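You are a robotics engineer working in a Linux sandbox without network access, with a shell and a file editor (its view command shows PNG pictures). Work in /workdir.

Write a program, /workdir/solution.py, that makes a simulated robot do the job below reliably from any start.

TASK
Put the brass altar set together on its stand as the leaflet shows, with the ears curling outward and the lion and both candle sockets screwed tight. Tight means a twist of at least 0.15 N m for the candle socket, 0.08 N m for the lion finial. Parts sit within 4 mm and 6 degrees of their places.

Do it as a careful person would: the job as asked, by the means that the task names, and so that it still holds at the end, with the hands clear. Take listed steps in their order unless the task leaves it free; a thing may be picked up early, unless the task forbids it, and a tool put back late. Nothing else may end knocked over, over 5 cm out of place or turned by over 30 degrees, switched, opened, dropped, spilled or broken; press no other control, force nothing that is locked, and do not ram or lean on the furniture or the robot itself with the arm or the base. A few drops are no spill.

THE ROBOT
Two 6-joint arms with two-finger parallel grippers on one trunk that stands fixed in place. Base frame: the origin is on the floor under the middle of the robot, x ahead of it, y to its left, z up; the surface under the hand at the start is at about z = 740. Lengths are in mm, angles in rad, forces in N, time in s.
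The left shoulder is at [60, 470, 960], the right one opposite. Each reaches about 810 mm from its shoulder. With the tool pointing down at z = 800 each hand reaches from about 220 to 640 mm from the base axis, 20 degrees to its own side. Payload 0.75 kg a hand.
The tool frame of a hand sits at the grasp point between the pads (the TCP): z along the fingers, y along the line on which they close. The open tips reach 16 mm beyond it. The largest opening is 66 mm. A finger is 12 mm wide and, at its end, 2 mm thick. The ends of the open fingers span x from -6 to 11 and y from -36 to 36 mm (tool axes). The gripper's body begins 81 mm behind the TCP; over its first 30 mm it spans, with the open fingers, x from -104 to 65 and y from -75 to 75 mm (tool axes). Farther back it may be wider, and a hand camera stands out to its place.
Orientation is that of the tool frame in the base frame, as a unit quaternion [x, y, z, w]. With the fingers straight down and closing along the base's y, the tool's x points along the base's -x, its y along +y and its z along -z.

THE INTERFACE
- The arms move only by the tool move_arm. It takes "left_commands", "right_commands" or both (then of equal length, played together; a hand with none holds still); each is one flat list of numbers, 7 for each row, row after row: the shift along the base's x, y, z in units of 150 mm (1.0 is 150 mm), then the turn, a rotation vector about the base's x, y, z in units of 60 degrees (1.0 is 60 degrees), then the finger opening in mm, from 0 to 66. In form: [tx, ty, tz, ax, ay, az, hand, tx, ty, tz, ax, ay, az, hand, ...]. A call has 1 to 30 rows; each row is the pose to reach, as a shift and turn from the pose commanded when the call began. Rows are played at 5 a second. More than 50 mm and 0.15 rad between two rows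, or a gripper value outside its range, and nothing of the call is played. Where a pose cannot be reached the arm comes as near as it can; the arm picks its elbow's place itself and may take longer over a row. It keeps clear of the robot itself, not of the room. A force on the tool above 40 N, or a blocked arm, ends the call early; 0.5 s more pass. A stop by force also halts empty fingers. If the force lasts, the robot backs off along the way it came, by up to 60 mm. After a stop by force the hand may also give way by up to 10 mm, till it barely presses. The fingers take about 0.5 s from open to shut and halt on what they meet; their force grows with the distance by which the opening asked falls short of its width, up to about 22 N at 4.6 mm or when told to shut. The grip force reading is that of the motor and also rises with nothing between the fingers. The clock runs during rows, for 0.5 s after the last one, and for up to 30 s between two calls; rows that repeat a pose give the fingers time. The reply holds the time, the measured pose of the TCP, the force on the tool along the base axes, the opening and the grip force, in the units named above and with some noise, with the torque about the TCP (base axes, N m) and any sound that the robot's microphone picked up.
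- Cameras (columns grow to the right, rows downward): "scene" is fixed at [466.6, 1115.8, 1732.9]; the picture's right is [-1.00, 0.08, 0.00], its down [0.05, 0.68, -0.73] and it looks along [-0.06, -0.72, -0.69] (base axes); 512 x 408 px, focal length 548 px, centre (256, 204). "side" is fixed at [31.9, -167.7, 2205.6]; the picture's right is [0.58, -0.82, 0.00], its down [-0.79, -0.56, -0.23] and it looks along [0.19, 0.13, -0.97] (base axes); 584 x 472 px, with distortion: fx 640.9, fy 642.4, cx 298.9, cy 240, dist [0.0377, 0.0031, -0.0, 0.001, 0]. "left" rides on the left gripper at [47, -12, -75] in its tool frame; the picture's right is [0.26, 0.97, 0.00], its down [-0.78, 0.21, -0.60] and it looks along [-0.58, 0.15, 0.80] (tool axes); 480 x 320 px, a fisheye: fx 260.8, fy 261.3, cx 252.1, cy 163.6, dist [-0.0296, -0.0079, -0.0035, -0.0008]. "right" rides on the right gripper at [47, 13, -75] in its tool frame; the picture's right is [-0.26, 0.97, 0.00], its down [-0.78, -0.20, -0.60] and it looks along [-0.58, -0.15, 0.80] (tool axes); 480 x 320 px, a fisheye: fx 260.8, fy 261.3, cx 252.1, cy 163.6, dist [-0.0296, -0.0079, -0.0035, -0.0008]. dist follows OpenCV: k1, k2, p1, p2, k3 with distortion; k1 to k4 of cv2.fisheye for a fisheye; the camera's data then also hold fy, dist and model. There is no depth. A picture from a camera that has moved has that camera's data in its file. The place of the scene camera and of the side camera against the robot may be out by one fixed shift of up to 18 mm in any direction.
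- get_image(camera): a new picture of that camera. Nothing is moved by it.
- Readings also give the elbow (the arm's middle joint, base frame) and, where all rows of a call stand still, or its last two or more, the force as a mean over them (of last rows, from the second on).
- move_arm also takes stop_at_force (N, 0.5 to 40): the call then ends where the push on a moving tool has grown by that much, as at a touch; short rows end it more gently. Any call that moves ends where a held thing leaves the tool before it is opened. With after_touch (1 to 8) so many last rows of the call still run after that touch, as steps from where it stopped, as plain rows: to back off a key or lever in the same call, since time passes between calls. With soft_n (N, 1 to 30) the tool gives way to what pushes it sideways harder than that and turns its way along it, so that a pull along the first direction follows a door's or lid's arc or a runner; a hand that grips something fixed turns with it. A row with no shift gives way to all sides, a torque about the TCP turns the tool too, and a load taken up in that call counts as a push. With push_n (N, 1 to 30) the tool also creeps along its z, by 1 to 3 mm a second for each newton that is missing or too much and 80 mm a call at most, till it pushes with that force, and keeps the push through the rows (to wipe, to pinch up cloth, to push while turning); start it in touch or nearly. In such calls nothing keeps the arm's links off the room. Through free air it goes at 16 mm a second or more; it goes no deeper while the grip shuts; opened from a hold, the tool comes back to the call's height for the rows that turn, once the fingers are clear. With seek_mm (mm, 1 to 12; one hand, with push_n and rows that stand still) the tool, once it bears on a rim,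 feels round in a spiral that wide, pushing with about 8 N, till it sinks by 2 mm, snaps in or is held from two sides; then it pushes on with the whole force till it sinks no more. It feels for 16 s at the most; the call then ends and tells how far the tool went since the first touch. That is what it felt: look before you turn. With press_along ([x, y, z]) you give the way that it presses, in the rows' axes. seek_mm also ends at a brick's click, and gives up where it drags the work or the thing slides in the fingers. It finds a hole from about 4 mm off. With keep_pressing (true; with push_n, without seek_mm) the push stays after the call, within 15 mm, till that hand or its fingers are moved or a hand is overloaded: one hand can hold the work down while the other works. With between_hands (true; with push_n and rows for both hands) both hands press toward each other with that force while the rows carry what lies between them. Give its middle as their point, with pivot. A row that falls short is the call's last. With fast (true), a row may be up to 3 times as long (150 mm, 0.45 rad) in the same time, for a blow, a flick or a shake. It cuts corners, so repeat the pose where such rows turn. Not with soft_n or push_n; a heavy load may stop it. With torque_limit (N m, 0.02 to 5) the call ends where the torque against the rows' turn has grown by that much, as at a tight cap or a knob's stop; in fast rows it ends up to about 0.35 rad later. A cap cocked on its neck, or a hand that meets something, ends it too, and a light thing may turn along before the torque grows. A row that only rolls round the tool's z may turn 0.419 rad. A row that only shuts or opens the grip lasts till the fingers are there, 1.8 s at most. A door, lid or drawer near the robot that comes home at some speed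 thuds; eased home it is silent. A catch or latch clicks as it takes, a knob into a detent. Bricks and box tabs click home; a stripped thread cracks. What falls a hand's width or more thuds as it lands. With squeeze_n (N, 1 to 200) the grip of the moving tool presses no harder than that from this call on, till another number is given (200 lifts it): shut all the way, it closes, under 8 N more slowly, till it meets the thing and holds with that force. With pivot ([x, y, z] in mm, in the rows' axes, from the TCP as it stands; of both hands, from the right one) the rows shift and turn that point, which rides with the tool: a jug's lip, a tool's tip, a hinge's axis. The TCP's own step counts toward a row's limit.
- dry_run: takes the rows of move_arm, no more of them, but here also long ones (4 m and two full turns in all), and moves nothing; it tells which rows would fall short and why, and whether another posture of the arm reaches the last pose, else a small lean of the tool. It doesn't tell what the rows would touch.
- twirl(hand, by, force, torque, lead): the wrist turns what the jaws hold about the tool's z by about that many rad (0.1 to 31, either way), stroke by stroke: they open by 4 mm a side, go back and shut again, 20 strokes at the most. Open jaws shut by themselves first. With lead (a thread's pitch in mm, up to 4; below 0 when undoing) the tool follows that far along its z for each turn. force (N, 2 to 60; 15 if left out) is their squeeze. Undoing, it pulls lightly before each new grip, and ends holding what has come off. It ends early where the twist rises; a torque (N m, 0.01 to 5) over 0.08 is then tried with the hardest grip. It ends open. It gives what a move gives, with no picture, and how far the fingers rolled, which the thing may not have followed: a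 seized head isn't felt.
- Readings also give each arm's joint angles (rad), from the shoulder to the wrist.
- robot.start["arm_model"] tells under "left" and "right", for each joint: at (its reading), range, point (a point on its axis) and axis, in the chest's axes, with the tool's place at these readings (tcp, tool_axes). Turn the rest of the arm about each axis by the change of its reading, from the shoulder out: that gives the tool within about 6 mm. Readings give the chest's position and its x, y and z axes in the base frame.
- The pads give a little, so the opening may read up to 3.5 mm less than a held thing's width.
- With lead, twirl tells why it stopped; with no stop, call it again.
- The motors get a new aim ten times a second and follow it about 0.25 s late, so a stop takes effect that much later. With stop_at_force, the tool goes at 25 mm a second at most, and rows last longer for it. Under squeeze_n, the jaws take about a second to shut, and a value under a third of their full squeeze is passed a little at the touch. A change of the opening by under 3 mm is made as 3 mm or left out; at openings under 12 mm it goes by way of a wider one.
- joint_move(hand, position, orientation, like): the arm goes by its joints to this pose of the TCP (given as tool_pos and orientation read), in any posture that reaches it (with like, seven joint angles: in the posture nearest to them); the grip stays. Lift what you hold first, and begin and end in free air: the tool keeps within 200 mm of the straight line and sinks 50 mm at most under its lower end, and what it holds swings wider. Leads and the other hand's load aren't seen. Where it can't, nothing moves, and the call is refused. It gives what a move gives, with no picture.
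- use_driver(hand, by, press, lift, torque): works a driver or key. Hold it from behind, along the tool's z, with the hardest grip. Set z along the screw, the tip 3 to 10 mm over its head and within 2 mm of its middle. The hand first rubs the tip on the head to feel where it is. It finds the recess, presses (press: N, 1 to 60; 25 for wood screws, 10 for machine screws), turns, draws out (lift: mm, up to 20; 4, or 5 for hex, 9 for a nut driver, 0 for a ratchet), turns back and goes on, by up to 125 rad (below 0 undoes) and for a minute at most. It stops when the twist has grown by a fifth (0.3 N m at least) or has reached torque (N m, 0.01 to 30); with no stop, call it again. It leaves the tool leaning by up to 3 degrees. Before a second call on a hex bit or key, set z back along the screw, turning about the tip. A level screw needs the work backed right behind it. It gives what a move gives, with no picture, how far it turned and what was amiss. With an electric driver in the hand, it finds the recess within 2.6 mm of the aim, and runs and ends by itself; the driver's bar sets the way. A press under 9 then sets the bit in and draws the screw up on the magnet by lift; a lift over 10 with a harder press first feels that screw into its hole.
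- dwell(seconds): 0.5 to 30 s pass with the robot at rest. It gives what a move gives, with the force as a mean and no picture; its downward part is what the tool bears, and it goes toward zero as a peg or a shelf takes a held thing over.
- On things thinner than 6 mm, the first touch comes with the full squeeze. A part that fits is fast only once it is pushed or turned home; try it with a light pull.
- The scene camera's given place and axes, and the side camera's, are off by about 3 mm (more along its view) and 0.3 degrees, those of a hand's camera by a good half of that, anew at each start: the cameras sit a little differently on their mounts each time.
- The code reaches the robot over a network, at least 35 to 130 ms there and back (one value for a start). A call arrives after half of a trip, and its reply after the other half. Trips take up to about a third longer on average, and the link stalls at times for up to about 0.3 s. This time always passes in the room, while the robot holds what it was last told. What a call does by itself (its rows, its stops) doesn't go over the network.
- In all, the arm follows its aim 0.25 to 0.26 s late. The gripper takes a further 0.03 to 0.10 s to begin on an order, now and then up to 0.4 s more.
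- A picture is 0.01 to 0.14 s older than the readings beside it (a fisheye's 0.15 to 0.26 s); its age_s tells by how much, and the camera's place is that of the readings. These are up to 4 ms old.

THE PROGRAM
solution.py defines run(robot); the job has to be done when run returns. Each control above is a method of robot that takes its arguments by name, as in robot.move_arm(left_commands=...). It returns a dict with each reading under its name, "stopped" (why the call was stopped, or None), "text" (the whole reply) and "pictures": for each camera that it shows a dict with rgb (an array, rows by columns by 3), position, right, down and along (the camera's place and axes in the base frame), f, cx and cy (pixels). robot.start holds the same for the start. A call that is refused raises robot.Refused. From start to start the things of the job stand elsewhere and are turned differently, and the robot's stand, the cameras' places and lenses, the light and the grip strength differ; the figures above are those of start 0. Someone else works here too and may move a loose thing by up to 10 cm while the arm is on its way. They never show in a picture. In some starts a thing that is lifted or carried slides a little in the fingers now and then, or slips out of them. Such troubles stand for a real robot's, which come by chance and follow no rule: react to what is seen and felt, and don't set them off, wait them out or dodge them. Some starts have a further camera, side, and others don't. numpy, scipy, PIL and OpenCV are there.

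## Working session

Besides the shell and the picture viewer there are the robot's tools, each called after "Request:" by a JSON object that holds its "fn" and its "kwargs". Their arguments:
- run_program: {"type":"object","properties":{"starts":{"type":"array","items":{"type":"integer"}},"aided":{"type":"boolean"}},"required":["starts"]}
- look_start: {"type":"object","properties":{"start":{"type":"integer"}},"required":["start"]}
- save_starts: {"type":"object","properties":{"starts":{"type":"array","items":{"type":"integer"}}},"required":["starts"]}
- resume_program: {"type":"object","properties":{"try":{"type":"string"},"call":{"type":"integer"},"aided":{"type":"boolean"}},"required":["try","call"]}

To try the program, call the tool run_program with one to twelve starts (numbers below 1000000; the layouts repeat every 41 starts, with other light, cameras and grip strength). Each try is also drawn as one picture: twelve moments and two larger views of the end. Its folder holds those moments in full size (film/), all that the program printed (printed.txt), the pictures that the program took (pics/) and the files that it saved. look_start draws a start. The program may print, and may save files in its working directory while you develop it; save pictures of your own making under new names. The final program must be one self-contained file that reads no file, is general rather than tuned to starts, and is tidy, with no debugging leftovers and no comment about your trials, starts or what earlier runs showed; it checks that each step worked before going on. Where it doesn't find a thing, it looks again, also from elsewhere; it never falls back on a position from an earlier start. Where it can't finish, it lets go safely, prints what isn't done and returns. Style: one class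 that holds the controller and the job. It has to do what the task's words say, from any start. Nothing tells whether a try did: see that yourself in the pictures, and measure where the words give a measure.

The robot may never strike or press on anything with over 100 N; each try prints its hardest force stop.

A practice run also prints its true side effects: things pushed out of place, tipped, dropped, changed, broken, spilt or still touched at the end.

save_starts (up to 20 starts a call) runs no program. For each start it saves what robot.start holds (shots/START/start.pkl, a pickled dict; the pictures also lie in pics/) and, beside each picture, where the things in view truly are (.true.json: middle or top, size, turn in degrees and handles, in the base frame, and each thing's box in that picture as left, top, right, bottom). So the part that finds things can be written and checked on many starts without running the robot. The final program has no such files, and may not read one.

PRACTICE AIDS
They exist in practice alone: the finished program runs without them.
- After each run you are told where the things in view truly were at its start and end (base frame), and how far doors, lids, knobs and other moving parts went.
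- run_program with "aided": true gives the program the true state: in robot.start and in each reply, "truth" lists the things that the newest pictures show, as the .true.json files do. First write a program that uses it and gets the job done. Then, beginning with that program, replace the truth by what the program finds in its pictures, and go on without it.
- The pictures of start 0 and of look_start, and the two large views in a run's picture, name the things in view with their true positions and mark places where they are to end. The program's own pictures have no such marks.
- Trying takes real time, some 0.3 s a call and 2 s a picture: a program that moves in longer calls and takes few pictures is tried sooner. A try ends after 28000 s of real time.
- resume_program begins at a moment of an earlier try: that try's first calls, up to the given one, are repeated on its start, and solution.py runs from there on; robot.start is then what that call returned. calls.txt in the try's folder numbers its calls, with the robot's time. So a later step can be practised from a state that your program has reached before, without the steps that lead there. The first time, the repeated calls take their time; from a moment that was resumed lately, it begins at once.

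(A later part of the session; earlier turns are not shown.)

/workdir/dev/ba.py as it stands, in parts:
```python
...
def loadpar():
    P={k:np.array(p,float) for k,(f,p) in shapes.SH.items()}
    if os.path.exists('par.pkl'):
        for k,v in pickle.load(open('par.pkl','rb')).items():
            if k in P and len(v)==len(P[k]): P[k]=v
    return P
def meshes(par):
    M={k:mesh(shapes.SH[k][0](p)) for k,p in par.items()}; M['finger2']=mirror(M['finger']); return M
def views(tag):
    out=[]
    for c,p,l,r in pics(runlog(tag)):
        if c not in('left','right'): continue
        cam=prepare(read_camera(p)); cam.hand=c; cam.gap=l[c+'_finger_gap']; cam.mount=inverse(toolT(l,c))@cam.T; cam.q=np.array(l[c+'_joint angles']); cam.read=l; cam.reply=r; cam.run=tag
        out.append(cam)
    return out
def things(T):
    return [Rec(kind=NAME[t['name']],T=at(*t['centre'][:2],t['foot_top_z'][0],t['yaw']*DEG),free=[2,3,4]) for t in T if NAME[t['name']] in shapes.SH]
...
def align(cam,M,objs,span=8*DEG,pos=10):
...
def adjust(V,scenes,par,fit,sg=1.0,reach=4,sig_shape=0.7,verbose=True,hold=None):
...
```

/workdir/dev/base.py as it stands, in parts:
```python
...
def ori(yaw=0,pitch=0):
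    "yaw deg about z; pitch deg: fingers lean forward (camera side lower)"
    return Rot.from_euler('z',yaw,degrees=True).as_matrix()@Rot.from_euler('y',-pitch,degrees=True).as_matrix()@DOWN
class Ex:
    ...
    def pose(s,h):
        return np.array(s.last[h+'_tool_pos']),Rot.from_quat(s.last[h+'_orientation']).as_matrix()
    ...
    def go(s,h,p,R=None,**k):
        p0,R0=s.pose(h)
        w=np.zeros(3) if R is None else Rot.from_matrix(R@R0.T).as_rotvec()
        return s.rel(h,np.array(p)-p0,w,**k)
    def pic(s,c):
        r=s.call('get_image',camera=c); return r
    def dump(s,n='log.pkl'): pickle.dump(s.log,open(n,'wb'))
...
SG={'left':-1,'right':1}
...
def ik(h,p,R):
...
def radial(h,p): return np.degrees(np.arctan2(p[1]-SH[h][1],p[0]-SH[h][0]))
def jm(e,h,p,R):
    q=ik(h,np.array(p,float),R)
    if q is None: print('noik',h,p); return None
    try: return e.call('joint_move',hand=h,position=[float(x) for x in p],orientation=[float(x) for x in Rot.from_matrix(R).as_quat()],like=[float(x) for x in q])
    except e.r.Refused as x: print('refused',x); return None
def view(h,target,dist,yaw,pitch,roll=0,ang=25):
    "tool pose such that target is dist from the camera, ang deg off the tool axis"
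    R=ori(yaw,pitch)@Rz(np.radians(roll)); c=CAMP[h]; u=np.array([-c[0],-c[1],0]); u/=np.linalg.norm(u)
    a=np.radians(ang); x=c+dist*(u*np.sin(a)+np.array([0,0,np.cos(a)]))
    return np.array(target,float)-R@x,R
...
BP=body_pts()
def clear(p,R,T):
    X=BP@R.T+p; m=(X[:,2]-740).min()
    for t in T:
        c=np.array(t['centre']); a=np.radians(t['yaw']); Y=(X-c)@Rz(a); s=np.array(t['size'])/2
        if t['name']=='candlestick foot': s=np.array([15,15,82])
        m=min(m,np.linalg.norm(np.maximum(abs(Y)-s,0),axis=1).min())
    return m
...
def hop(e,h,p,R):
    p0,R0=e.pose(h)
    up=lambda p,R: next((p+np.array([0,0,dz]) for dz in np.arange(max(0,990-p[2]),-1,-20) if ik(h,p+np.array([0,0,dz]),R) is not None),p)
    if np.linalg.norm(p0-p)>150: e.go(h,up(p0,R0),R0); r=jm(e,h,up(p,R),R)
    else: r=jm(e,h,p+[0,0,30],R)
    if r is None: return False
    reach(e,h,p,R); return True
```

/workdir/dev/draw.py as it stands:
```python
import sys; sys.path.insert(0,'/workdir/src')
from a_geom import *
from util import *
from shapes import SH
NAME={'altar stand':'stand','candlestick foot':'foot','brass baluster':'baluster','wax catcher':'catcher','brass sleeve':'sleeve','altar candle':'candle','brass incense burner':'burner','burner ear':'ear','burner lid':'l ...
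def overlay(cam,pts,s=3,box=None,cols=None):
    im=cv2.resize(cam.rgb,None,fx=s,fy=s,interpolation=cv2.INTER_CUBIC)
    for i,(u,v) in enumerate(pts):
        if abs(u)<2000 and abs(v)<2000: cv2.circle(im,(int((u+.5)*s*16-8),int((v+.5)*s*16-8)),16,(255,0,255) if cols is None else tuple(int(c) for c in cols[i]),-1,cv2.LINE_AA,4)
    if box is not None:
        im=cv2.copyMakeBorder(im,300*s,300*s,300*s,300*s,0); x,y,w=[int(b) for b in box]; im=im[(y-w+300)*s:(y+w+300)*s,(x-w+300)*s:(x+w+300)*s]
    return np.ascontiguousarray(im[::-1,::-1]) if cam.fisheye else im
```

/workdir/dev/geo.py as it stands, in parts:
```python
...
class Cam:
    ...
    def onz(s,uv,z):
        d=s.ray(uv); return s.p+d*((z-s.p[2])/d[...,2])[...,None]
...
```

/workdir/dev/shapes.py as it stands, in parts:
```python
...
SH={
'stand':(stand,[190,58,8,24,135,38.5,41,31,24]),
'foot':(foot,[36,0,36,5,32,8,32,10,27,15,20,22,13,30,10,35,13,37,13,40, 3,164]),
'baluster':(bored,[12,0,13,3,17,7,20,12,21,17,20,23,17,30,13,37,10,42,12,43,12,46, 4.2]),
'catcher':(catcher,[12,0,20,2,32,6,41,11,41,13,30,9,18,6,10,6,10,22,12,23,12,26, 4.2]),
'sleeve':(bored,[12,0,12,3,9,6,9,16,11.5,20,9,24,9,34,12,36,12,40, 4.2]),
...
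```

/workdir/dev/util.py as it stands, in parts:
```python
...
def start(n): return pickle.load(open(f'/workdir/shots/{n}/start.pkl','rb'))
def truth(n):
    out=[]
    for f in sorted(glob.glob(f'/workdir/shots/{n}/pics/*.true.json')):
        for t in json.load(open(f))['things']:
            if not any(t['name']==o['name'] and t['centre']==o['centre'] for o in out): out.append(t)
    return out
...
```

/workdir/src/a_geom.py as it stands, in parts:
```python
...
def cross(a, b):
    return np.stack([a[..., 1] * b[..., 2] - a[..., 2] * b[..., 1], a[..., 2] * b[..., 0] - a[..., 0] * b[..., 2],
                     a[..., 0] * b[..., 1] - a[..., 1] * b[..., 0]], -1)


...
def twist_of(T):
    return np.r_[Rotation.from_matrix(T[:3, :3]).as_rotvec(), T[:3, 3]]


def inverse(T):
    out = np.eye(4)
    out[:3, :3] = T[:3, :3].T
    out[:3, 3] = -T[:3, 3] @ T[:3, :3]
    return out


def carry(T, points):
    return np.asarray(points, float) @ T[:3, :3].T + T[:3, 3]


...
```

View /workdir/v/a.png

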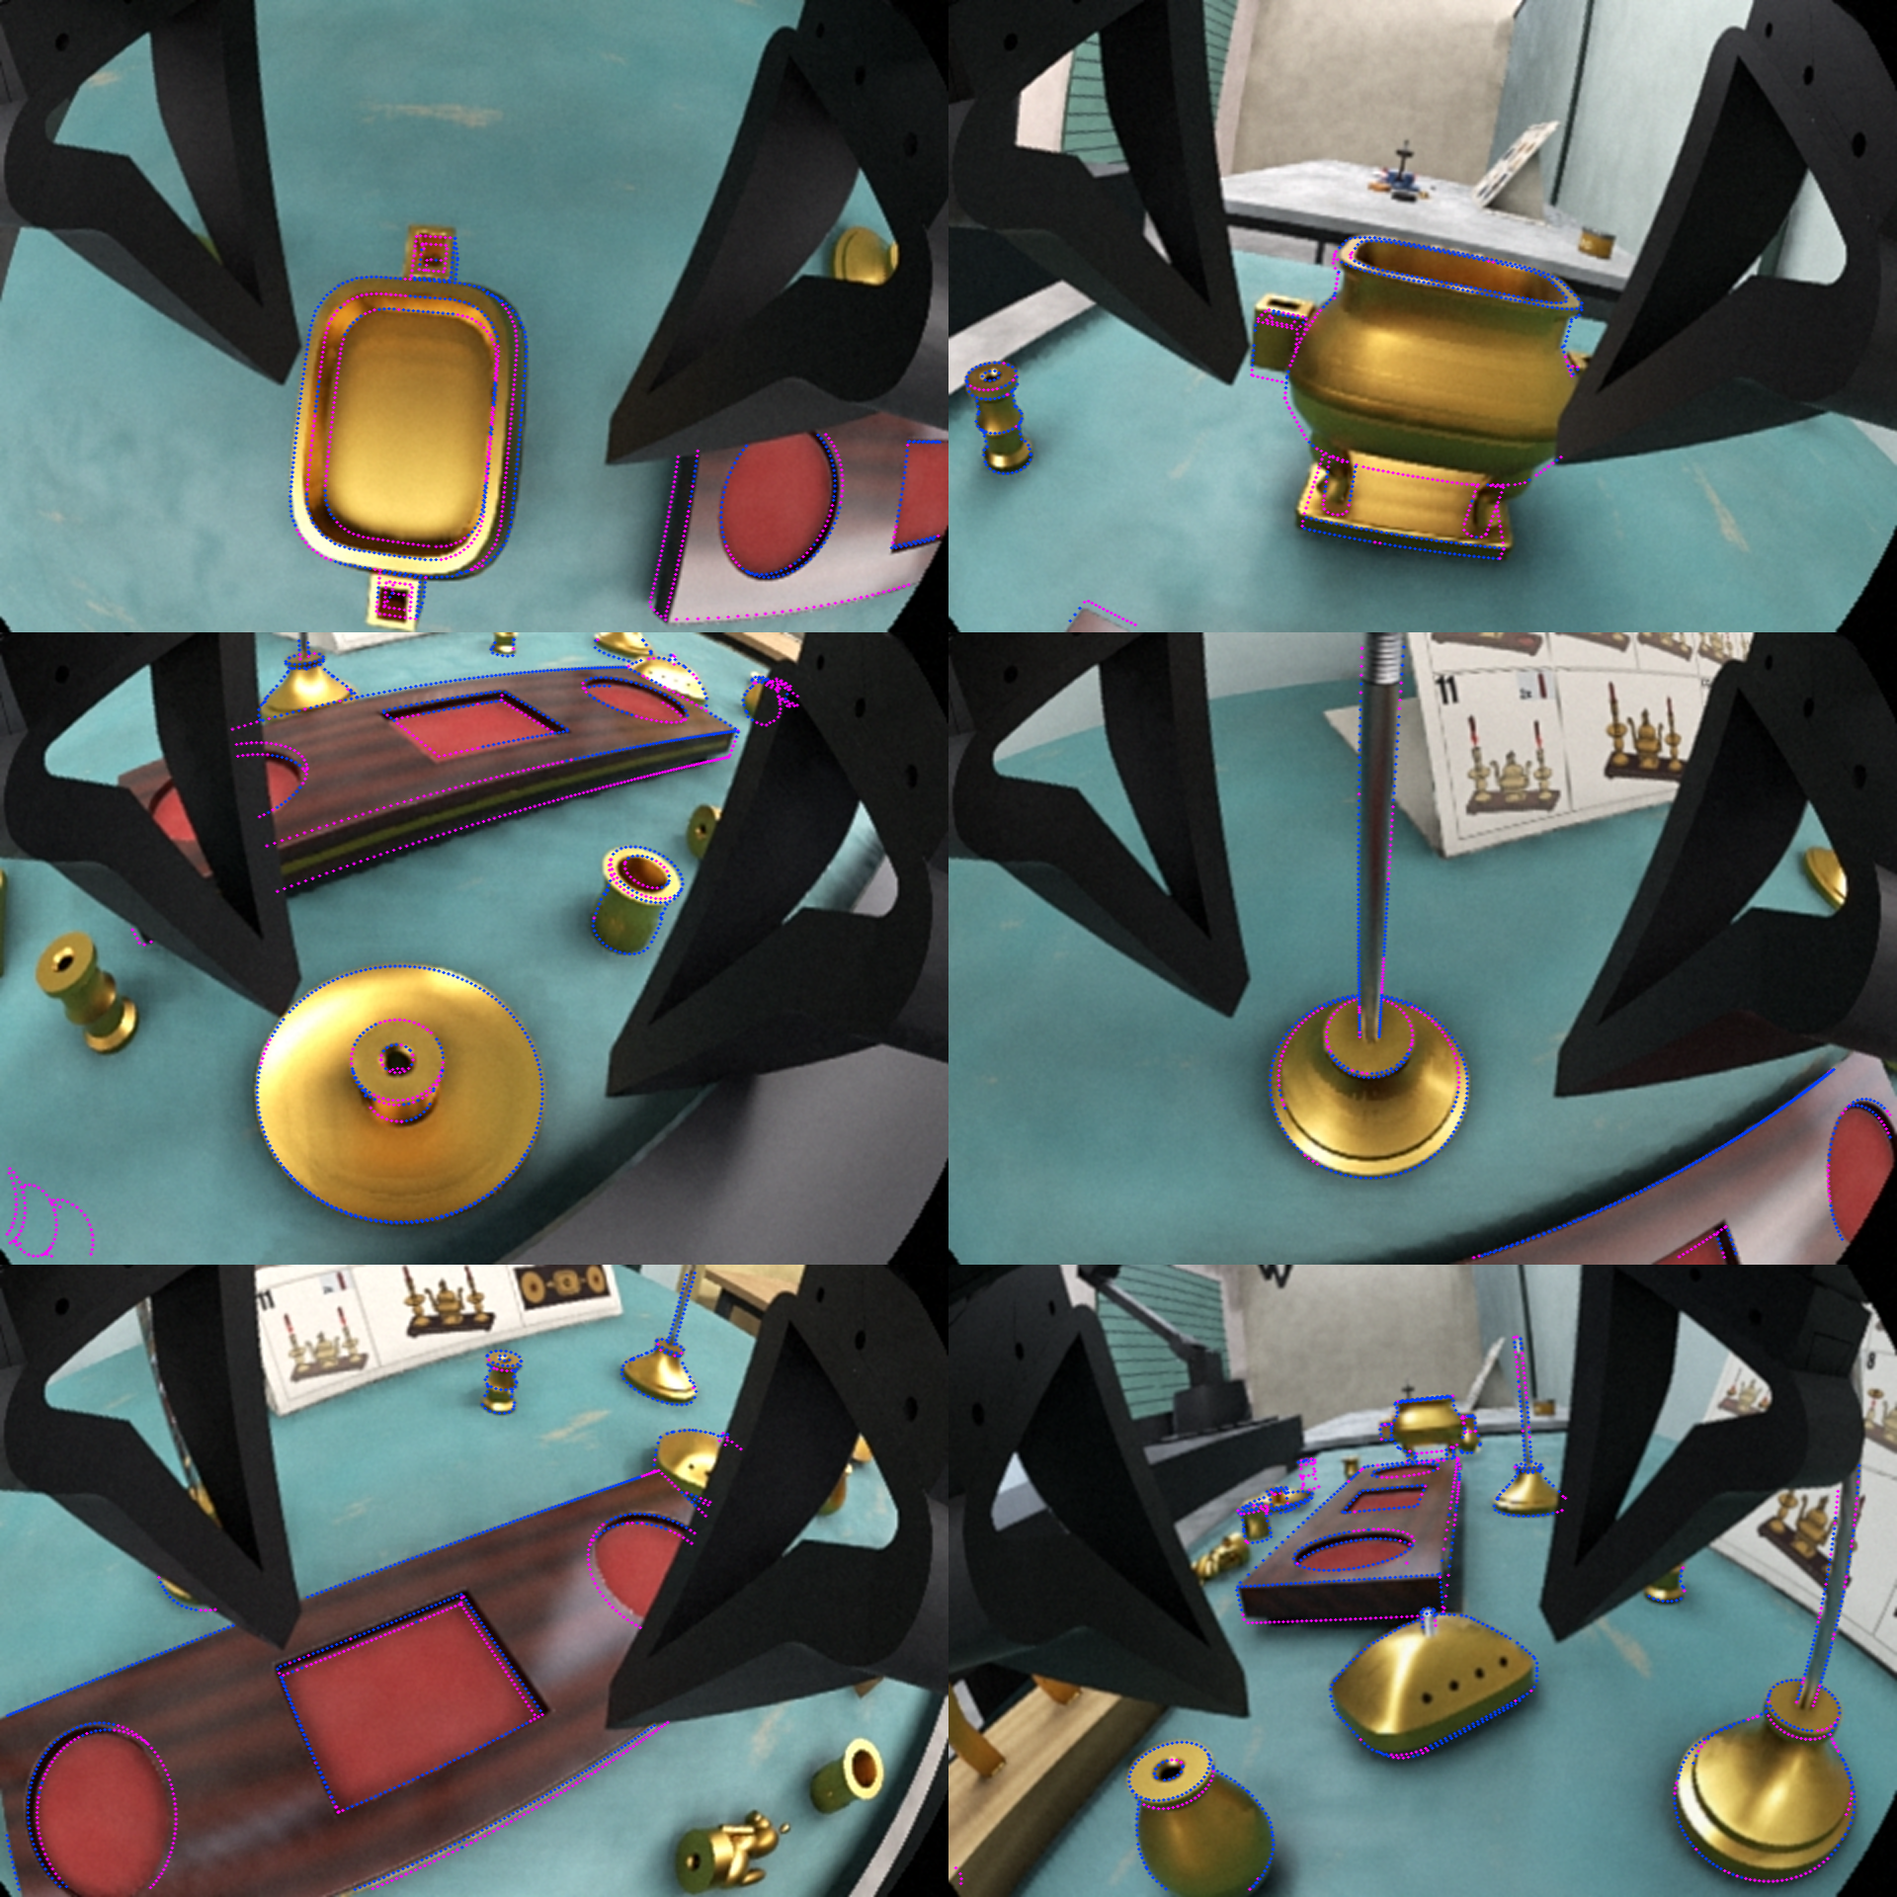

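```bash
cd /workdir
cat > solution.py <<'E'
import sys; sys.path.insert(0,'/workdir/dev')
from base import *
from geo import Cam
import cv2
def run(robot):
    e=Ex(robot); T=robot.start['truth']; rng=np.random.default_rng(int(T[0]['centre'][0]))
    st=T[0]; a=np.radians(st['yaw']); ax=np.array([np.cos(a),np.sin(a),0])
    def ok(p,R):
        X=BP@R.T+p
        return clear(p,R,T)>22 and not np.any((X[:,0]<215)&(X[:,2]<870)) and X[:,0].max()<max(t['centre'][0] for t in T)+30
    def extra(h):
        cam=Cam(e.pic('side')['pictures']['side']); im=cam.rgb.astype(np.float32)+8
        m=((np.minimum(im[...,0]*1.25,im[...,1])/im[...,2]>1.35)&(im[...,1]>35)).astype(np.uint8)
        k,lab,s,ce=cv2.connectedComponentsWithStats(m); out=[]
        for i in range(1,k):
            P=cam.onz(ce[i],755)
            if 120<s[i,4]<420 and 200<P[0]<st['centre'][0]+175 and -200<P[1]<400 and min(np.linalg.norm(P[:2]-t['centre'][:2]) for t in T[1:])>48: out.append(P)
        return out
    jm(e,'right',[200,-480,1080],ori(0)); jm(e,'left',[200,480,1080],ori(0))
    X=extra('side'); print(X)
    tg=[np.array(t['centre']) for t in T[1:]]+[np.array(st['centre'])+k*135*ax for k in (-1,0,1)]+X*2+[np.array(t['centre']) for t in T if 'ear' in t['name']]
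    for h in ('left','right'):
        n=0
        for it in range(4000):
            if n>=30: break
            c=tg[rng.integers(len(tg))]
            if np.linalg.norm(c[:2]-SH[h][:2])>760: continue
            pitch=rng.uniform(-30,60); dy=rng.uniform(-70,70); roll=rng.choice([0,0,rng.uniform(-170,170)])
            p,R=view(h,c,rng.choice([120,150,200,280]),radial(h,c)+dy,pitch,roll,rng.uniform(18,32))
            q=ik(h,p,R)
            if q is None or q[3]<0.35 or not ok(p,R): continue
            if hop(e,h,p,R): e.pic(h); n+=1
        e.go(h,e.pose(h)[0]+[0,0,100]); jm(e,h,[200,480*np.sign(SH[h][1]),1080],ori(0))
    for r in e.log[1:]:
        if r['stopped']: print(r['call'][0],r.get('clock'),r['stopped'][:90])
    e.dump()
E
```

```text
(no output)
```

Request:
{"fn": "run_program", "kwargs": {"starts": [3,5,8,12], "aided": true}}

```text
start 3: the program ran to its end; ended at 355 s after 289 calls; force stops 0; side effects: none; picture: runs/009_start3/film.png
truly, at the start (base frame, mm): altar stand middle [391.0, 124.0, 755.0], turned -90.0 degrees; candlestick foot middle [449.0, 523.0, 822.0], turned -131.0 degrees; brass baluster middle [275.0, 294.0, 763.0], turned -126.0 degrees; wax catcher middle [226.0, 431.0, 753.0], turned 99.0 degrees; brass sleeve middle [415.0, 425.0, 760.0], turned -19.0 degrees; altar candle middle [250.0, -133.0, 781.0], turned -92.0 degrees; candlestick foot middle [423.0, -255.0, 822.0], turned 21.0 degrees; brass baluster middle [569.0, 48.0, 763.0], turned -13.0 degrees; wax catcher middle [414.0, -435.0, 753.0], turned -74.0 degrees; brass sleeve middle [333.0, -296.0, 760.0], turned 116.0 degrees; altar candle middle [245.0, -293.0, 781.0], turned -92.0 degrees; brass incense burner middle [549.0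, 302.0, 791.0], turned -132.0 degrees; burner ear middle [248.0, -192.0, 787.0], turned -92.0 degrees; burner ear middle [246.0, -248.0, 787.0], turned -92.0 degrees; burner lid middle [523.0, -332.0, 761.0], turned -80.0 degrees; candle socket middle [254.0, 99.0, 756.0], turned 55.0 degrees
truly, at the end (base frame, mm): altar stand middle [391.0, 124.0, 755.0], turned -90.0 degrees; candlestick foot middle [449.0, 523.0, 822.0], turned -131.0 degrees; brass baluster middle [275.0, 294.0, 763.0], turned -126.0 degrees; wax catcher middle [226.0, 431.0, 753.0], turned 99.0 degrees; brass sleeve middle [415.0, 425.0, 760.0], turned -19.0 degrees; altar candle middle [250.0, -133.0, 781.0], turned -92.0 degrees; candlestick foot middle [423.0, -255.0, 822.0], turned 21.0 degrees; brass baluster middle [569.0, 48.0, 763.0], turned -13.0 degrees; wax catcher middle [414.0, -435.0, 753.0], turned -74.0 degrees; brass sleeve middle [333.0, -296.0, 760.0], turned 116.0 degrees; altar candle middle [245.0, -293.0, 781.0], turned -92.0 degrees; brass incense burner middle [549.0, 302.0, 791.0], turned -132.0 degrees; burner ear middle [248.0, -192.0, 787.0], turned -92.0 degrees; burner ear middle [246.0, -248.0, 787.0], turned -92.0 degrees; burner lid middle [523.0, -332.0, 761.0], turned -80.0 degrees; candle socket middle [254.0, 99.0, 756.0], turned 55.0 degrees
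[array([493.49, 188.81, 755.  ])]

start 5: the program ran to its end; ended at 383 s after 289 calls; force stops 0; side effects: none; picture: runs/009_start5/film.png
truly, at the start (base frame, mm): altar stand middle [481.0, 34.0, 755.0], turned -92.0 degrees; candlestick foot middle [600.0, 340.0, 822.0], turned -91.0 degrees; brass baluster middle [509.0, 329.0, 763.0], turned 77.0 degrees; wax catcher middle [418.0, 347.0, 753.0], turned 103.0 degrees; brass sleeve middle [493.0, 432.0, 760.0], turned -152.0 degrees; altar candle middle [271.0, -156.0, 781.0], turned -84.0 degrees; candlestick foot middle [559.0, -250.0, 822.0], turned 57.0 degrees; brass baluster middle [495.0, -471.0, 763.0], turned -69.0 degrees; wax catcher middle [413.0, -383.0, 753.0], turned -93.0 degrees; brass sleeve middle [298.0, 129.0, 760.0], turned 74.0 degrees; altar candle middle [288.0, -315.0, 781.0], turned -84.0 degrees; brass incense burner middle [657.0, 169.0, 791.0], turned -90.0 degrees; burner ear middle [278.0, -215.0, 787.0], turned -84.0 degrees; burner ear middle [283.0, -270.0, 787.0], turned -84.0 degrees; burner lid middle [607.0, -133.0, 761.0], turned 119.0 degrees; candle socket middle [299.0, -65.0, 756.0], turned 37.0 degrees
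truly, at the end (base frame, mm): altar stand middle [481.0, 34.0, 755.0], turned -92.0 degrees; candlestick foot middle [600.0, 340.0, 822.0], turned -91.0 degrees; brass baluster middle [509.0, 329.0, 763.0], turned 77.0 degrees; wax catcher middle [418.0, 347.0, 753.0], turned 103.0 degrees; brass sleeve middle [493.0, 432.0, 760.0], turned -152.0 degrees; altar candle middle [271.0, -156.0, 781.0], turned -84.0 degrees; candlestick foot middle [559.0, -250.0, 822.0], turned 57.0 degrees; brass baluster middle [495.0, -471.0, 763.0], turned -69.0 degrees; wax catcher middle [413.0, -383.0, 753.0], turned -93.0 degrees; brass sleeve middle [298.0, 129.0, 760.0], turned 74.0 degrees; altar candle middle [288.0, -315.0, 781.0], turned -84.0 degrees; brass incense burner middle [657.0, 169.0, 791.0], turned -90.0 degrees; burner ear middle [278.0, -215.0, 787.0], turned -84.0 degrees; burner ear middle [283.0, -270.0, 787.0], turned -84.0 degrees; burner lid middle [607.0, -133.0, 761.0], turned 119.0 degrees; candle socket middle [299.0, -65.0, 756.0], turned 37.0 degrees
[]

start 8: the program ran to its end; ended at 362 s after 288 calls; force stops 0; side effects: none; picture: runs/009_start8/film.png
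truly, at the start (base frame, mm): altar stand middle [500.0, 22.0, 755.0], turned -90.0 degrees; candlestick foot middle [458.0, 322.0, 822.0], turned 180.0 degrees; brass baluster middle [633.0, 210.0, 763.0], turned 54.0 degrees; wax catcher middle [331.0, 285.0, 753.0], turned -76.0 degrees; brass sleeve middle [372.0, 429.0, 760.0], turned 142.0 degrees; altar candle middle [374.0, -143.0, 781.0], turned -101.0 degrees; candlestick foot middle [591.0, -296.0, 822.0], turned -74.0 degrees; brass baluster middle [662.0, -178.0, 763.0], turned 70.0 degrees; wax catcher middle [529.0, -436.0, 753.0], turned 3.0 degrees; brass sleeve middle [440.0, -322.0, 760.0], turned 59.0 degrees; altar candle middle [345.0, -300.0, 781.0], turned -101.0 degrees; brass incense burner middle [665.0, 458.0, 791.0], turned 69.0 degrees; burner ear middle [363.0, -201.0, 787.0], turned -101.0 degrees; burner ear middle [353.0, -256.0, 787.0], turned -101.0 degrees; burner lid middle [479.0, -247.0, 761.0], turned -12.0 degrees; candle socket middle [339.0, 188.0, 756.0], turned -104.0 degrees
truly, at the end (base frame, mm): altar stand middle [500.0, 22.0, 755.0], turned -90.0 degrees; candlestick foot middle [458.0, 322.0, 822.0], turned 180.0 degrees; brass baluster middle [633.0, 210.0, 763.0], turned 54.0 degrees; wax catcher middle [331.0, 285.0, 753.0], turned -76.0 degrees; brass sleeve middle [372.0, 429.0, 760.0], turned 142.0 degrees; altar candle middle [374.0, -143.0, 781.0], turned -101.0 degrees; candlestick foot middle [591.0, -296.0, 822.0], turned -74.0 degrees; brass baluster middle [662.0, -178.0, 763.0], turned 70.0 degrees; wax catcher middle [529.0, -436.0, 753.0], turned 3.0 degrees; brass sleeve middle [440.0, -322.0, 760.0], turned 59.0 degrees; altar candle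 middle [345.0, -300.0, 781.0], turned -101.0 degrees; brass incense burner middle [665.0, 458.0, 791.0], turned 69.0 degrees; burner ear middle [363.0, -201.0, 787.0], turned -101.0 degrees; burner ear middle [353.0, -256.0, 787.0], turned -101.0 degrees; burner lid middle [479.0, -247.0, 761.0], turned -12.0 degrees; candle socket middle [339.0, 188.0, 756.0], turned -104.0 degrees
[array([608.37,   4.23, 755.  ]), array([394.76, -43.82, 755.  ])]

start 12: the program ran to its end; ended at 346 s after 290 calls; force stops 0; side effects: none; picture: runs/009_start12/film.png
truly, at the start (base frame, mm): altar stand middle [417.0, 99.0, 755.0], turned -90.0 degrees; candlestick foot middle [287.0, 523.0, 822.0], turned -54.0 degrees; brass baluster middle [426.0, 590.0, 763.0], turned -10.0 degrees; wax catcher middle [430.0, 377.0, 753.0], turned -128.0 degrees; brass sleeve middle [453.0, 510.0, 760.0], turned 143.0 degrees; altar candle middle [275.0, -111.0, 781.0], turned -89.0 degrees; candlestick foot middle [484.0, -191.0, 822.0], turned 3.0 degrees; brass baluster middle [465.0, -278.0, 763.0], turned -18.0 degrees; wax catcher middle [329.0, -422.0, 753.0], turned -137.0 degrees; brass sleeve middle [279.0, 326.0, 760.0], turned -47.0 degrees; altar candle middle [278.0, -271.0, 781.0], turned -89.0 degrees; brass incense burner middle [598.0, 382.0, 791.0], turned 141.0 degrees; burner ear middle [276.0, -170.0, 787.0], turned -89.0 degrees; burner ear middle [277.0, -226.0, 787.0], turned -89.0 degrees; burner lid middle [379.0, -153.0, 761.0], turned -84.0 degrees; candle socket middle [270.0, 223.0, 756.0], turned 35.0 degrees
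truly, at the end (base frame, mm): altar stand middle [417.0, 99.0, 755.0], turned -90.0 degrees; candlestick foot middle [287.0, 523.0, 822.0], turned -54.0 degrees; brass baluster middle [426.0, 590.0, 763.0], turned -10.0 degrees; wax catcher middle [430.0, 377.0, 753.0], turned -128.0 degrees; brass sleeve middle [453.0, 510.0, 760.0], turned 143.0 degrees; altar candle middle [275.0, -111.0, 781.0], turned -89.0 degrees; candlestick foot middle [484.0, -191.0, 822.0], turned 3.0 degrees; brass baluster middle [465.0, -278.0, 763.0], turned -18.0 degrees; wax catcher middle [329.0, -422.0, 753.0], turned -137.0 degrees; brass sleeve middle [279.0, 326.0, 760.0], turned -47.0 degrees; altar candle middle [278.0, -271.0, 781.0], turned -89.0 degrees; brass incense burner middle [598.0, 382.0, 791.0], turned 141.0 degrees; burner ear middle [276.0, -170.0, 787.0], turned -89.0 degrees; burner ear middle [277.0, -226.0, 787.0], turned -89.0 degrees; burner lid middle [379.0, -153.0, 761.0], turned -84.0 degrees; candle socket middle [270.0, 223.0, 756.0], turned 35.0 degrees
[array([241.75,  68.18, 755.  ])]
```

```bash
cd /workdir/dev; cat > fit1.py <<'E'
from ba import *
runs={'007_start0':0,'009_start3':3,'009_start5':5,'009_start8':8,'009_start12':12}
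par=loadpar(); M=meshes(par); V=[]; scenes={}
for r,n in runs.items():
    objs=things(truth(n))
    if n==0: objs=[o for o in objs if not(o.kind=='sleeve' and o.T[1,3]>300) and o.kind!='candle']
    for o in objs:
        o.T0=o.T.copy()
        if o.kind not in('stand','burner','lid'): o.free=[3,4]
    scenes[r]=objs
    for c in views(r):
        q=align(c,M,objs,10*DEG)
        if q>0.22: V.append(c)
        else: print('drop',r,round(q,2),end='; ')
fit=[k for k in par if k not in('finger','rack')]
for sg,reach in ((2,7),(1.5,5),(1.5,5),(1,4),(1,4),(1,4),(.8,3),(.8,3)):
    adjust(V,scenes,par,fit,sg,reach)
for k in fit: print(k,par[k])
pickle.dump(par,open('par.pkl','wb'))
for c in V: del c.colour,c.stuff,c.valid; c.reply=None
pickle.dump((V,scenes),open('ba1.pkl','wb'))
E
time python3 fit1.py
```

```text
drop 007_start0 0.19; drop 007_start0 0.18; drop 007_start0 0.11; drop 007_start0 0.2; drop 009_start12 0.18; stand:0.32/-0.21/0.94 burner:0.37/-0.06/1.22 baluster:0.50/-0.05/0.81 foot:0.43/-0.04/0.84 sleeve:0.49/+0.04/0.76 catcher:0.41/+0.20/0.87 lid:0.54/-0.20/0.87 socket:0.46/-0.03/0.82 candle:0.38/-0.06/0.72
stand:0.32/-0.09/0.60 burner:0.37/-0.03/0.85 baluster:0.52/-0.03/0.54 foot:0.40/+0.04/0.56 sleeve:0.50/-0.04/0.55 catcher:0.42/-0.02/0.53 lid:0.54/-0.03/0.66 socket:0.45/-0.02/0.64 candle:0.36/+0.03/0.55
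stand:0.32/-0.06/0.53 burner:0.39/-0.02/0.71 baluster:0.52/-0.03/0.48 foot:0.40/+0.00/0.52 sleeve:0.49/-0.06/0.50 catcher:0.43/-0.04/0.45 lid:0.55/-0.00/0.61 socket:0.46/-0.03/0.54 candle:0.36/-0.01/0.49
stand:0.31/-0.05/0.43 burner:0.37/-0.01/0.57 baluster:0.53/-0.02/0.43 foot:0.39/+0.03/0.47 sleeve:0.48/-0.01/0.43 catcher:0.43/-0.04/0.42 lid:0.52/+0.01/0.56 socket:0.45/-0.01/0.44 candle:0.36/-0.00/0.39
stand:0.31/-0.05/0.39 burner:0.37/-0.01/0.54 baluster:0.53/-0.02/0.41 foot:0.39/+0.00/0.46 sleeve:0.51/-0.02/0.40 catcher:0.43/-0.03/0.40 lid:0.50/-0.01/0.54 socket:0.47/-0.01/0.41 candle:0.36/-0.02/0.37
stand:0.31/-0.05/0.38 burner:0.38/-0.02/0.53 baluster:0.53/-0.02/0.40 foot:0.40/-0.01/0.45 sleeve:0.51/-0.02/0.39 catcher:0.43/-0.03/0.39 lid:0.50/-0.01/0.54 socket:0.48/-0.01/0.41 candle:0.36/-0.02/0.37
stand:0.31/-0.06/0.36 burner:0.37/-0.02/0.49 baluster:0.52/-0.02/0.38 foot:0.39/+0.00/0.44 sleeve:0.50/-0.00/0.38 catcher:0.42/-0.03/0.38 lid:0.49/-0.01/0.51 socket:0.47/-0.00/0.39 candle:0.37/-0.03/0.33
stand:0.31/-0.05/0.36 burner:0.37/-0.03/0.48 baluster:0.52/-0.02/0.38 foot:0.39/-0.01/0.44 sleeve:0.50/-0.02/0.38 catcher:0.42/-0.03/0.38 lid:0.48/-0.01/0.51 socket:0.46/-0.00/0.38 candle:0.35/-0.02/0.35
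stand [190.    58.    11.12  24.38 138.23  37.36  43.19  32.24  24.6 ]
foot [ 34.92   0.    36.08   8.56  28.85   8.33  33.11  12.14  27.24  15.37  18.96  21.55  12.56  29.44  12.15  35.67  13.18  37.64  14.46  40.     2.77 163.51]
baluster [13.36  0.   14.73  1.91 17.48  6.29 19.83 12.15 20.47 17.13 19.21 23.86 16.83 29.09 12.63 36.52 11.86 42.14 12.06 43.49 12.49 46.    4.56]
catcher [11.87  0.   19.64  3.03 31.11  8.21 42.4  12.21 42.72 13.28 29.99  9.1  17.99  6.04 10.19  6.56 10.43 22.58 12.02 25.14 12.57 26.    4.72]
sleeve [12.38 -0.   12.48  3.62  9.22  7.79  9.82 16.48 11.87 19.73  9.09 25.09 10.34 32.6  11.84 36.26 12.52 40.    4.53]
socket [12.4   0.   13.38 11.79 12.29 13.45 13.06 29.56 15.2  31.64 15.63 32.   10.26 11.77]
candle [ 7.73  0.    7.84 65.58  3.08 71.92]
burner [ 41.13  30.24   9.05  59.21   8.98   7.76  54.27  76.86   5.51   4.73  29.89  20.11   5.16  29.88  16.85  34.77  11.91  42.23  30.8   36.58  15.5   50.64  33.14  53.37  21.    52.81  36.39  62.84
  22.5   49.61  33.68  73.    21.32  38.52  26.06  87.7   16.77  38.6   26.23  97.32  16.25  40.16  27.6  100.92  17.29  40.58  28.02 102.42  18.71  35.86  25.03 102.86  16.24  34.83  24.62  86.43
  14.57]
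lid [ 2.13 42.61 36.03 22.42  0.   14.8  36.38 24.22  5.89 12.83 39.57 27.16  5.95 17.35 40.59 28.09 15.79 18.57 35.4  23.94 20.33 14.41 27.37 19.23 28.42 12.03 13.24 11.9  33.93  6.68]
real	1m1.077s
user	1m48.083s
sys	0m3.555s
```

```bash
cd /workdir/dev; cat > kin.py <<'E'
from ba import *
from base import SH,SG,Rz,Ry
def chain(h,q):
    "q: 6 joints. returns frames after each joint and the tool"
    s=SG[h]; F=[]; T=pose(SH[h])
    for k,(off,ax) in enumerate([((0,0,0),(0,0,s)),((0,0,0),(0,1,0)),((59.55,0,300),(0,1,0)),((0,0,200),(0,0,s)),((0,0,100),(0,1,0)),((0,0,69.7),(0,0,s))]):
        T=T@pose(off,np.array(ax)*q[k]); F.append((T,T[:3,:3]@ax))
    return F,T@pose((0,0,130))
MASS=[(1,0.7926,(20.7,0,226.5)),(2,0.3222,(0,0,105.7)),(3,0.4148,(0,0,51.3)),(4,0.1154,(-10.6,0,46.7)),(5,0.4216,(-34,0,24.4)),(5,0.1726,(5,0,75))]
def gravity(h,q,load=0):
    F,T=chain(h,q); tau=np.zeros(6)
    for k,m,c in MASS+[(5,load,(0,0,130))]:
        p=carry(F[k][0],c)
        for j in range(k+1): tau[j]+=np.cross(p-F[j][0][:3,3],[0,0,-9.81e-3*m])@F[j][1]
    return tau
def jac(h,q,T):
    "body twist at frame T per joint"
    F,_=chain(h,q); W=inverse(T)
    return np.array([np.r_[W[:3,:3]@a,np.cross(carry(W,f[:3,3]),W[:3,:3]@a)] for f,a in F]).T
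six=lambda q:np.array(q)[[0,1,3,4,5,6]]
E
cat > an1.py <<'E'
from kin import *
V,scenes=pickle.load(open('ba1.pkl','rb'))
for run in ('009_start3','009_start12'):
  for h in ('left',):
    C=[c for c in V if c.run==run and c.hand==h and c.q_fit>0.3]
    rows=[]
    for c in C:
        q=six(c.q); J=jac(h,q,c.given); e=twist_of(inverse(c.given)@c.T); Ji=np.linalg.inv(J)
        dq=Ji@e; sd=np.sqrt(np.diag(Ji@c.cov@Ji.T))
        tool=c.T@inverse(c.mount); tr=c.given@inverse(c.mount)
        rows.append(np.r_[q/DEG,gravity(h,q)[1:],dq/DEG,sd.max()/DEG,tool[:3,3]-tr[:3,3]])
    rows=np.array(rows); rows=rows[np.argsort(rows[:,9])]
    print(run,h,C[0].mount[:3,3])
    for r in rows: print(' '.join(f'{x:4.0f}' for x in r[:6]),'|',' '.join(f'{x:5.2f}' for x in r[6:11]),'|',' '.join(f'{x:5.1f}' for x in r[11:18]),'|',' '.join(f'{x:5.1f}' for x in r[18:]))
E
python3 an1.py
```

```text
009_start3 left [ 47.23 -11.96 -75.23]
  49   61   42   -5  107  -11 |  8.89  3.15  0.04 -0.21  0.00 |  -0.1   1.4  -2.5  -0.4   2.8   1.9   0.5 |   0.4   2.2   1.8
  62   35   79  -52   73 -127 |  7.34  3.05  0.42 -0.21  0.08 |  -0.3   0.6  -1.2  -0.5   1.4   1.8   0.2 |   4.0   2.2   2.6
  47   48   64   63   61  153 |  8.43  3.28 -0.51 -0.15 -0.10 |   0.4   0.2  -0.8  -1.1   1.0   2.5   0.7 |  -4.9  -1.3   0.5
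  67  -14  131  -27   63 -133 |  2.52  3.03  0.19 -0.10  0.04 |  -0.2   0.7  -0.3  -0.9   0.9   2.2   0.4 |   3.5   2.7  -0.3
   5   16  115   39   47 -102 |  5.38  2.73 -0.32 -0.07 -0.00 |   0.4   1.1  -1.5  -1.2   1.9   3.0   0.2 |  -0.7  -3.5  -1.7
  49   29   73    9   88   41 |  7.15  3.35 -0.02 -0.01  0.00 |  -0.3   0.4  -0.6  -0.1   1.6   1.6   0.3 |   0.4   3.9   0.6
  35   23   96   -4   73  -15 |  6.28  3.00  0.01 -0.01 -0.00 |  -0.1   0.9  -1.2  -0.4   2.0   1.8   0.3 |   0.7   2.4   0.2
  32   28   74   -8   83  -59 |  7.13  3.39 -0.01  0.02 -0.00 |  -0.1   1.4  -1.9  -0.4   2.4   1.8   0.3 |   1.2   2.2  -1.0
  45   37   77  -12   64   87 |  7.64  3.18  0.24  0.03  0.00 |  -0.1   0.8  -1.2  -0.2   1.7   1.7   0.2 |   1.2   2.0  -0.9
  17  -29  140   -1   78   -7 |  1.19  3.26 -0.01  0.04  0.00 |  -0.4   1.3  -0.7  -0.4   1.2   1.6   0.5 |   0.1   2.7   0.3
  18   -3  120   -5   70   10 |  3.80  3.15  0.07  0.06 -0.01 |  -0.5   1.0  -1.1  -0.2   1.8   1.2   0.5 |   0.7   3.1   0.5
  39   31   70    3   82   52 |  7.38  3.45  0.06  0.06  0.00 |  -0.2   0.8  -1.1  -0.2   1.7   1.8   0.3 |   0.3   2.5  -1.5
  64   14   93   -1   79   -5 |  5.83  3.36 -0.00  0.07 -0.00 |  -0.4   0.7  -0.9  -0.2   1.8   1.6   0.3 |   2.2   3.0   0.3
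  35   -6  135    0   50  -61 |  3.13  2.75 -0.09  0.08 -0.00 |  -0.1   1.1  -0.9  -0.5   1.5   1.8   0.3 |   0.4   1.9  -1.4
  34   32   85    3   65   10 |  7.20  3.19 -0.00  0.12  0.00 |  -0.0   0.9  -1.4  -0.3   2.0   2.0   0.3 |   0.1   1.3  -1.0
  69    7  105   -2   67   39 |  5.06  3.35  0.09  0.14 -0.00 |  -0.4   0.4  -0.5  -0.1   1.3   1.5   0.3 |   2.1   3.1  -0.5
  75   21   99  -32   47   73 |  6.37  3.27  0.31  0.14  0.00 |  -0.4   0.5  -1.0   0.2   1.3   1.1   0.3 |   4.7   1.3   0.3
  42   29  100    8   45  -49 |  6.67  2.88 -0.12  0.17 -0.00 |   0.2   0.8  -1.2  -0.9   2.0   2.6   0.2 |  -0.9   0.5  -1.6
  22   15   88   -1   72    8 |  6.06  3.57  0.03  0.21 -0.00 |  -0.2   1.1  -1.4  -0.1   1.9   1.6   0.4 |   0.6   2.0  -1.9
  36   34   90   -7   48   33 |  7.26  3.07  0.10  0.21 -0.00 |  -0.2   0.9  -1.5   0.2   2.1   1.2   0.4 |   0.7   1.3  -1.7
  39   13  101   -1   58   29 |  5.71  3.37  0.06  0.23  0.01 |  -0.3   0.6  -0.8  -0.0   1.4   1.4   0.3 |   0.4   2.2  -1.3
  64   46   64   24   53  -57 |  8.58  3.57 -0.29  0.25 -0.00 |  -0.0   1.2  -2.0  -0.4   2.4   2.4   0.5 |  -1.0  -0.0  -2.6
  39   34   68   -4   67  -33 |  7.81  3.62 -0.03  0.25 -0.02 |  -0.1   1.3  -2.3  -0.3   2.8   1.7   0.6 |   1.2   1.9  -1.0
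 -11   -5  128    9   47   -7 |  3.64  3.16 -0.07  0.25  0.02 |   0.4   1.3  -1.2  -0.7   1.8   2.5   0.5 |   0.3  -1.2  -2.4
  65   48   57   25   60  -33 |  8.77  3.65 -0.28  0.26  0.03 |  -0.1   1.2  -2.1  -0.2   2.3   2.2   0.4 |  -0.3   0.5  -2.4
  48   16  114   -1   38    2 |  5.56  2.92  0.01  0.29  0.00 |  -0.0   1.0  -2.1   0.4   3.2   1.7   0.3 |   0.3  -0.9   0.3
  34   19  113   -0   29    1 |  5.83  2.96  0.00  0.37  0.00 |  -0.0   1.0  -1.4   0.1   2.1   1.5   0.5 |   0.4  -0.1  -3.0
  49   13  127   -5   17    9 |  4.94  2.59  0.02  0.39  0.00 |  -0.2   0.7  -1.1   0.8   1.7   0.6   0.6 |   1.1   0.0  -2.2
  -7  -41  160  -29    3 -163 |  0.32  3.54  0.03  0.45  0.03 |  -0.2   1.7  -0.5 -13.4   0.1  14.9  13.8 |   2.5   3.6  -4.1
009_start12 left [ 47.03 -11.47 -75.35]
  14   26  130   68   62 -153 |  4.85  1.32 -0.26 -0.56  0.00 |  -2.7  -0.1  -0.6   4.2   2.4  -2.2   0.2 |  19.3   0.5  12.6
  26   39   76  -16   89 -159 |  7.36  2.75  0.13 -0.37  0.05 |  -2.2  -0.1  -0.5   5.3   1.4  -3.3   0.2 |  -5.2   1.9   0.5
 -14   38   85   -9   77 -156 |  7.05  2.58  0.04 -0.33  0.03 |  -2.0   0.6  -1.2   5.7   1.9  -3.2   0.2 |  -1.9  -4.5  -0.2
  44   13  127  -16   56  -68 |  4.40  2.05  0.02 -0.15  0.03 |  -2.7  -0.5   0.0   5.2   1.1  -3.6   0.5 |  -6.1   4.1   1.1
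  40   34   81  -12   86  -27 |  7.18  2.98  0.08 -0.14 -0.00 |  -2.5  -0.2  -0.5   5.2   1.5  -3.5   0.3 |  -3.5   3.4   2.0
 -37   18  111   20   51 -151 |  5.44  2.58 -0.20 -0.12 -0.03 |  -1.7   0.9  -1.2   5.5   2.1  -2.6   0.2 |   5.8  -0.7   3.8
  49   20  107   27   53  -98 |  5.85  2.82 -0.29 -0.04 -0.00 |  -2.5  -0.4  -0.4   5.4   2.4  -3.1   0.5 |   3.7  -0.0  10.5
  17   27  104   -6   62  -20 |  6.22  2.61  0.01 -0.02 -0.00 |  -2.4   0.3  -1.0   5.5   1.8  -3.7   0.3 |  -2.1  -0.1   1.8
  36    8  109  -12   63   94 |  4.95  3.07  0.23 -0.01  0.00 |  -2.9   0.2  -0.8   5.7   1.7  -4.0   0.3 |  -3.0   4.1  -0.3
  50    3  111   12   73   56 |  4.43  3.16 -0.03 -0.00  0.00 |  -3.0  -0.5   0.1   5.3   1.6  -4.0   0.4 |  -2.0   1.5   6.9
  44   37   71   -1   73  -89 |  7.74  3.28 -0.12  0.00  0.00 |  -2.2  -0.6   0.2   5.2   1.2  -3.0   0.4 |  -1.4   4.5   4.7
 -46  -33  151   24   58  -85 |  0.71  3.15 -0.31  0.04  0.00 |  -2.3   1.4  -0.7   5.6   1.2  -3.2   0.4 |  10.0  -2.8   5.3
  52   47   59   58   64   34 |  8.67  3.61 -0.43  0.05  0.09 |  -2.5   0.2  -1.1   5.0   2.9  -2.2   0.6 |  14.5   5.5  18.0
  14   23  110    6   52   43 |  5.83  2.60  0.03  0.05  0.00 |  -2.6   0.4  -1.1   5.7   2.2  -3.8   0.3 |   1.1   0.5   3.3
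  33   28   98    4   56   43 |  6.58  2.83  0.04  0.07  0.00 |  -2.6  -0.1  -0.6   5.7   1.9  -3.9   0.2 |   0.3   2.9   4.2
  78  -35  155  -21   56   80 |  0.48  3.15  0.28  0.07  0.00 |  -4.1  -1.4   0.3   5.7   1.0  -5.2   0.5 |  -5.7  10.1  -2.9
  49   60   30    6   88  -72 |  9.24  3.52 -0.20  0.07  0.00 |  -2.2   0.1  -2.3   5.2   3.1  -2.9   1.3 |   2.3   5.2  12.8
  18    3  110   -0   72    3 |  4.56  3.26  0.01  0.09 -0.00 |  -2.8   0.2  -0.6   5.4   1.5  -3.9   0.3 |  -2.4  -1.2   2.0
  58   34   89   52   39  -65 |  7.49  3.32 -0.32  0.10  0.03 |  -2.3  -0.5   0.1   5.4   1.8  -3.1   0.4 |  11.9   2.4  11.8
 -15  -23  138   -1   66  -37 |  1.81  3.20 -0.06  0.10  0.00 |  -2.6   0.9  -0.7   5.5   1.0  -3.5   0.3 |   2.1  -7.8   0.1
  -1  -35  133   -5   85    2 |  0.89  3.52  0.06  0.10 -0.01 |  -2.8   0.8  -0.7   5.2   1.0  -3.7   0.6 |  -1.1 -10.1   0.1
  49   -0  122   40   47   57 |  4.16  3.17 -0.17  0.11  0.05 |  -3.1  -0.4   0.2   5.8   2.3  -4.3   0.4 |   5.4   1.8   9.4
  16   13  112   -0   55   37 |  5.29  2.93  0.07  0.12 -0.00 |  -2.6   0.6  -1.2   5.6   2.1  -3.7   0.4 |  -0.5   0.8   1.3
  45   18   91    1   69  -21 |  6.25  3.43 -0.05  0.16 -0.00 |  -2.5  -0.0  -1.0   5.4   2.3  -3.4   0.4 |  -1.0   3.1   5.4
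  61  -35  148  -22   63  -15 |  0.73  3.38  0.16  0.16 -0.05 |  -4.0  -0.7   0.1   5.5   0.5  -4.8   0.5 |  -7.3   6.0  -4.0
  19    3  134    4   29   40 |  3.97  2.62  0.05  0.27  0.03 |  -3.1   0.2  -0.8   7.2   2.1  -5.5   0.6 |   0.9   4.8   1.0
  35   -8  134    1   43   -6 |  3.22  3.07 -0.02  0.27  0.00 |  -3.1  -0.2  -0.1   6.2   1.2  -4.7   0.6 |  -1.3   2.9   1.2
  27    7  131   14   25  -60 |  4.35  2.65 -0.11  0.28 -0.02 |  -2.8  -0.1  -0.4   7.3   1.8  -5.4   0.3 |   2.6   5.6   2.2
  34   17  121   -1   25    2 |  5.38  2.64  0.01  0.34  0.00 |  -2.7  -0.3  -0.1   7.0   1.4  -5.3   0.8 |   2.1   8.6   1.3
```

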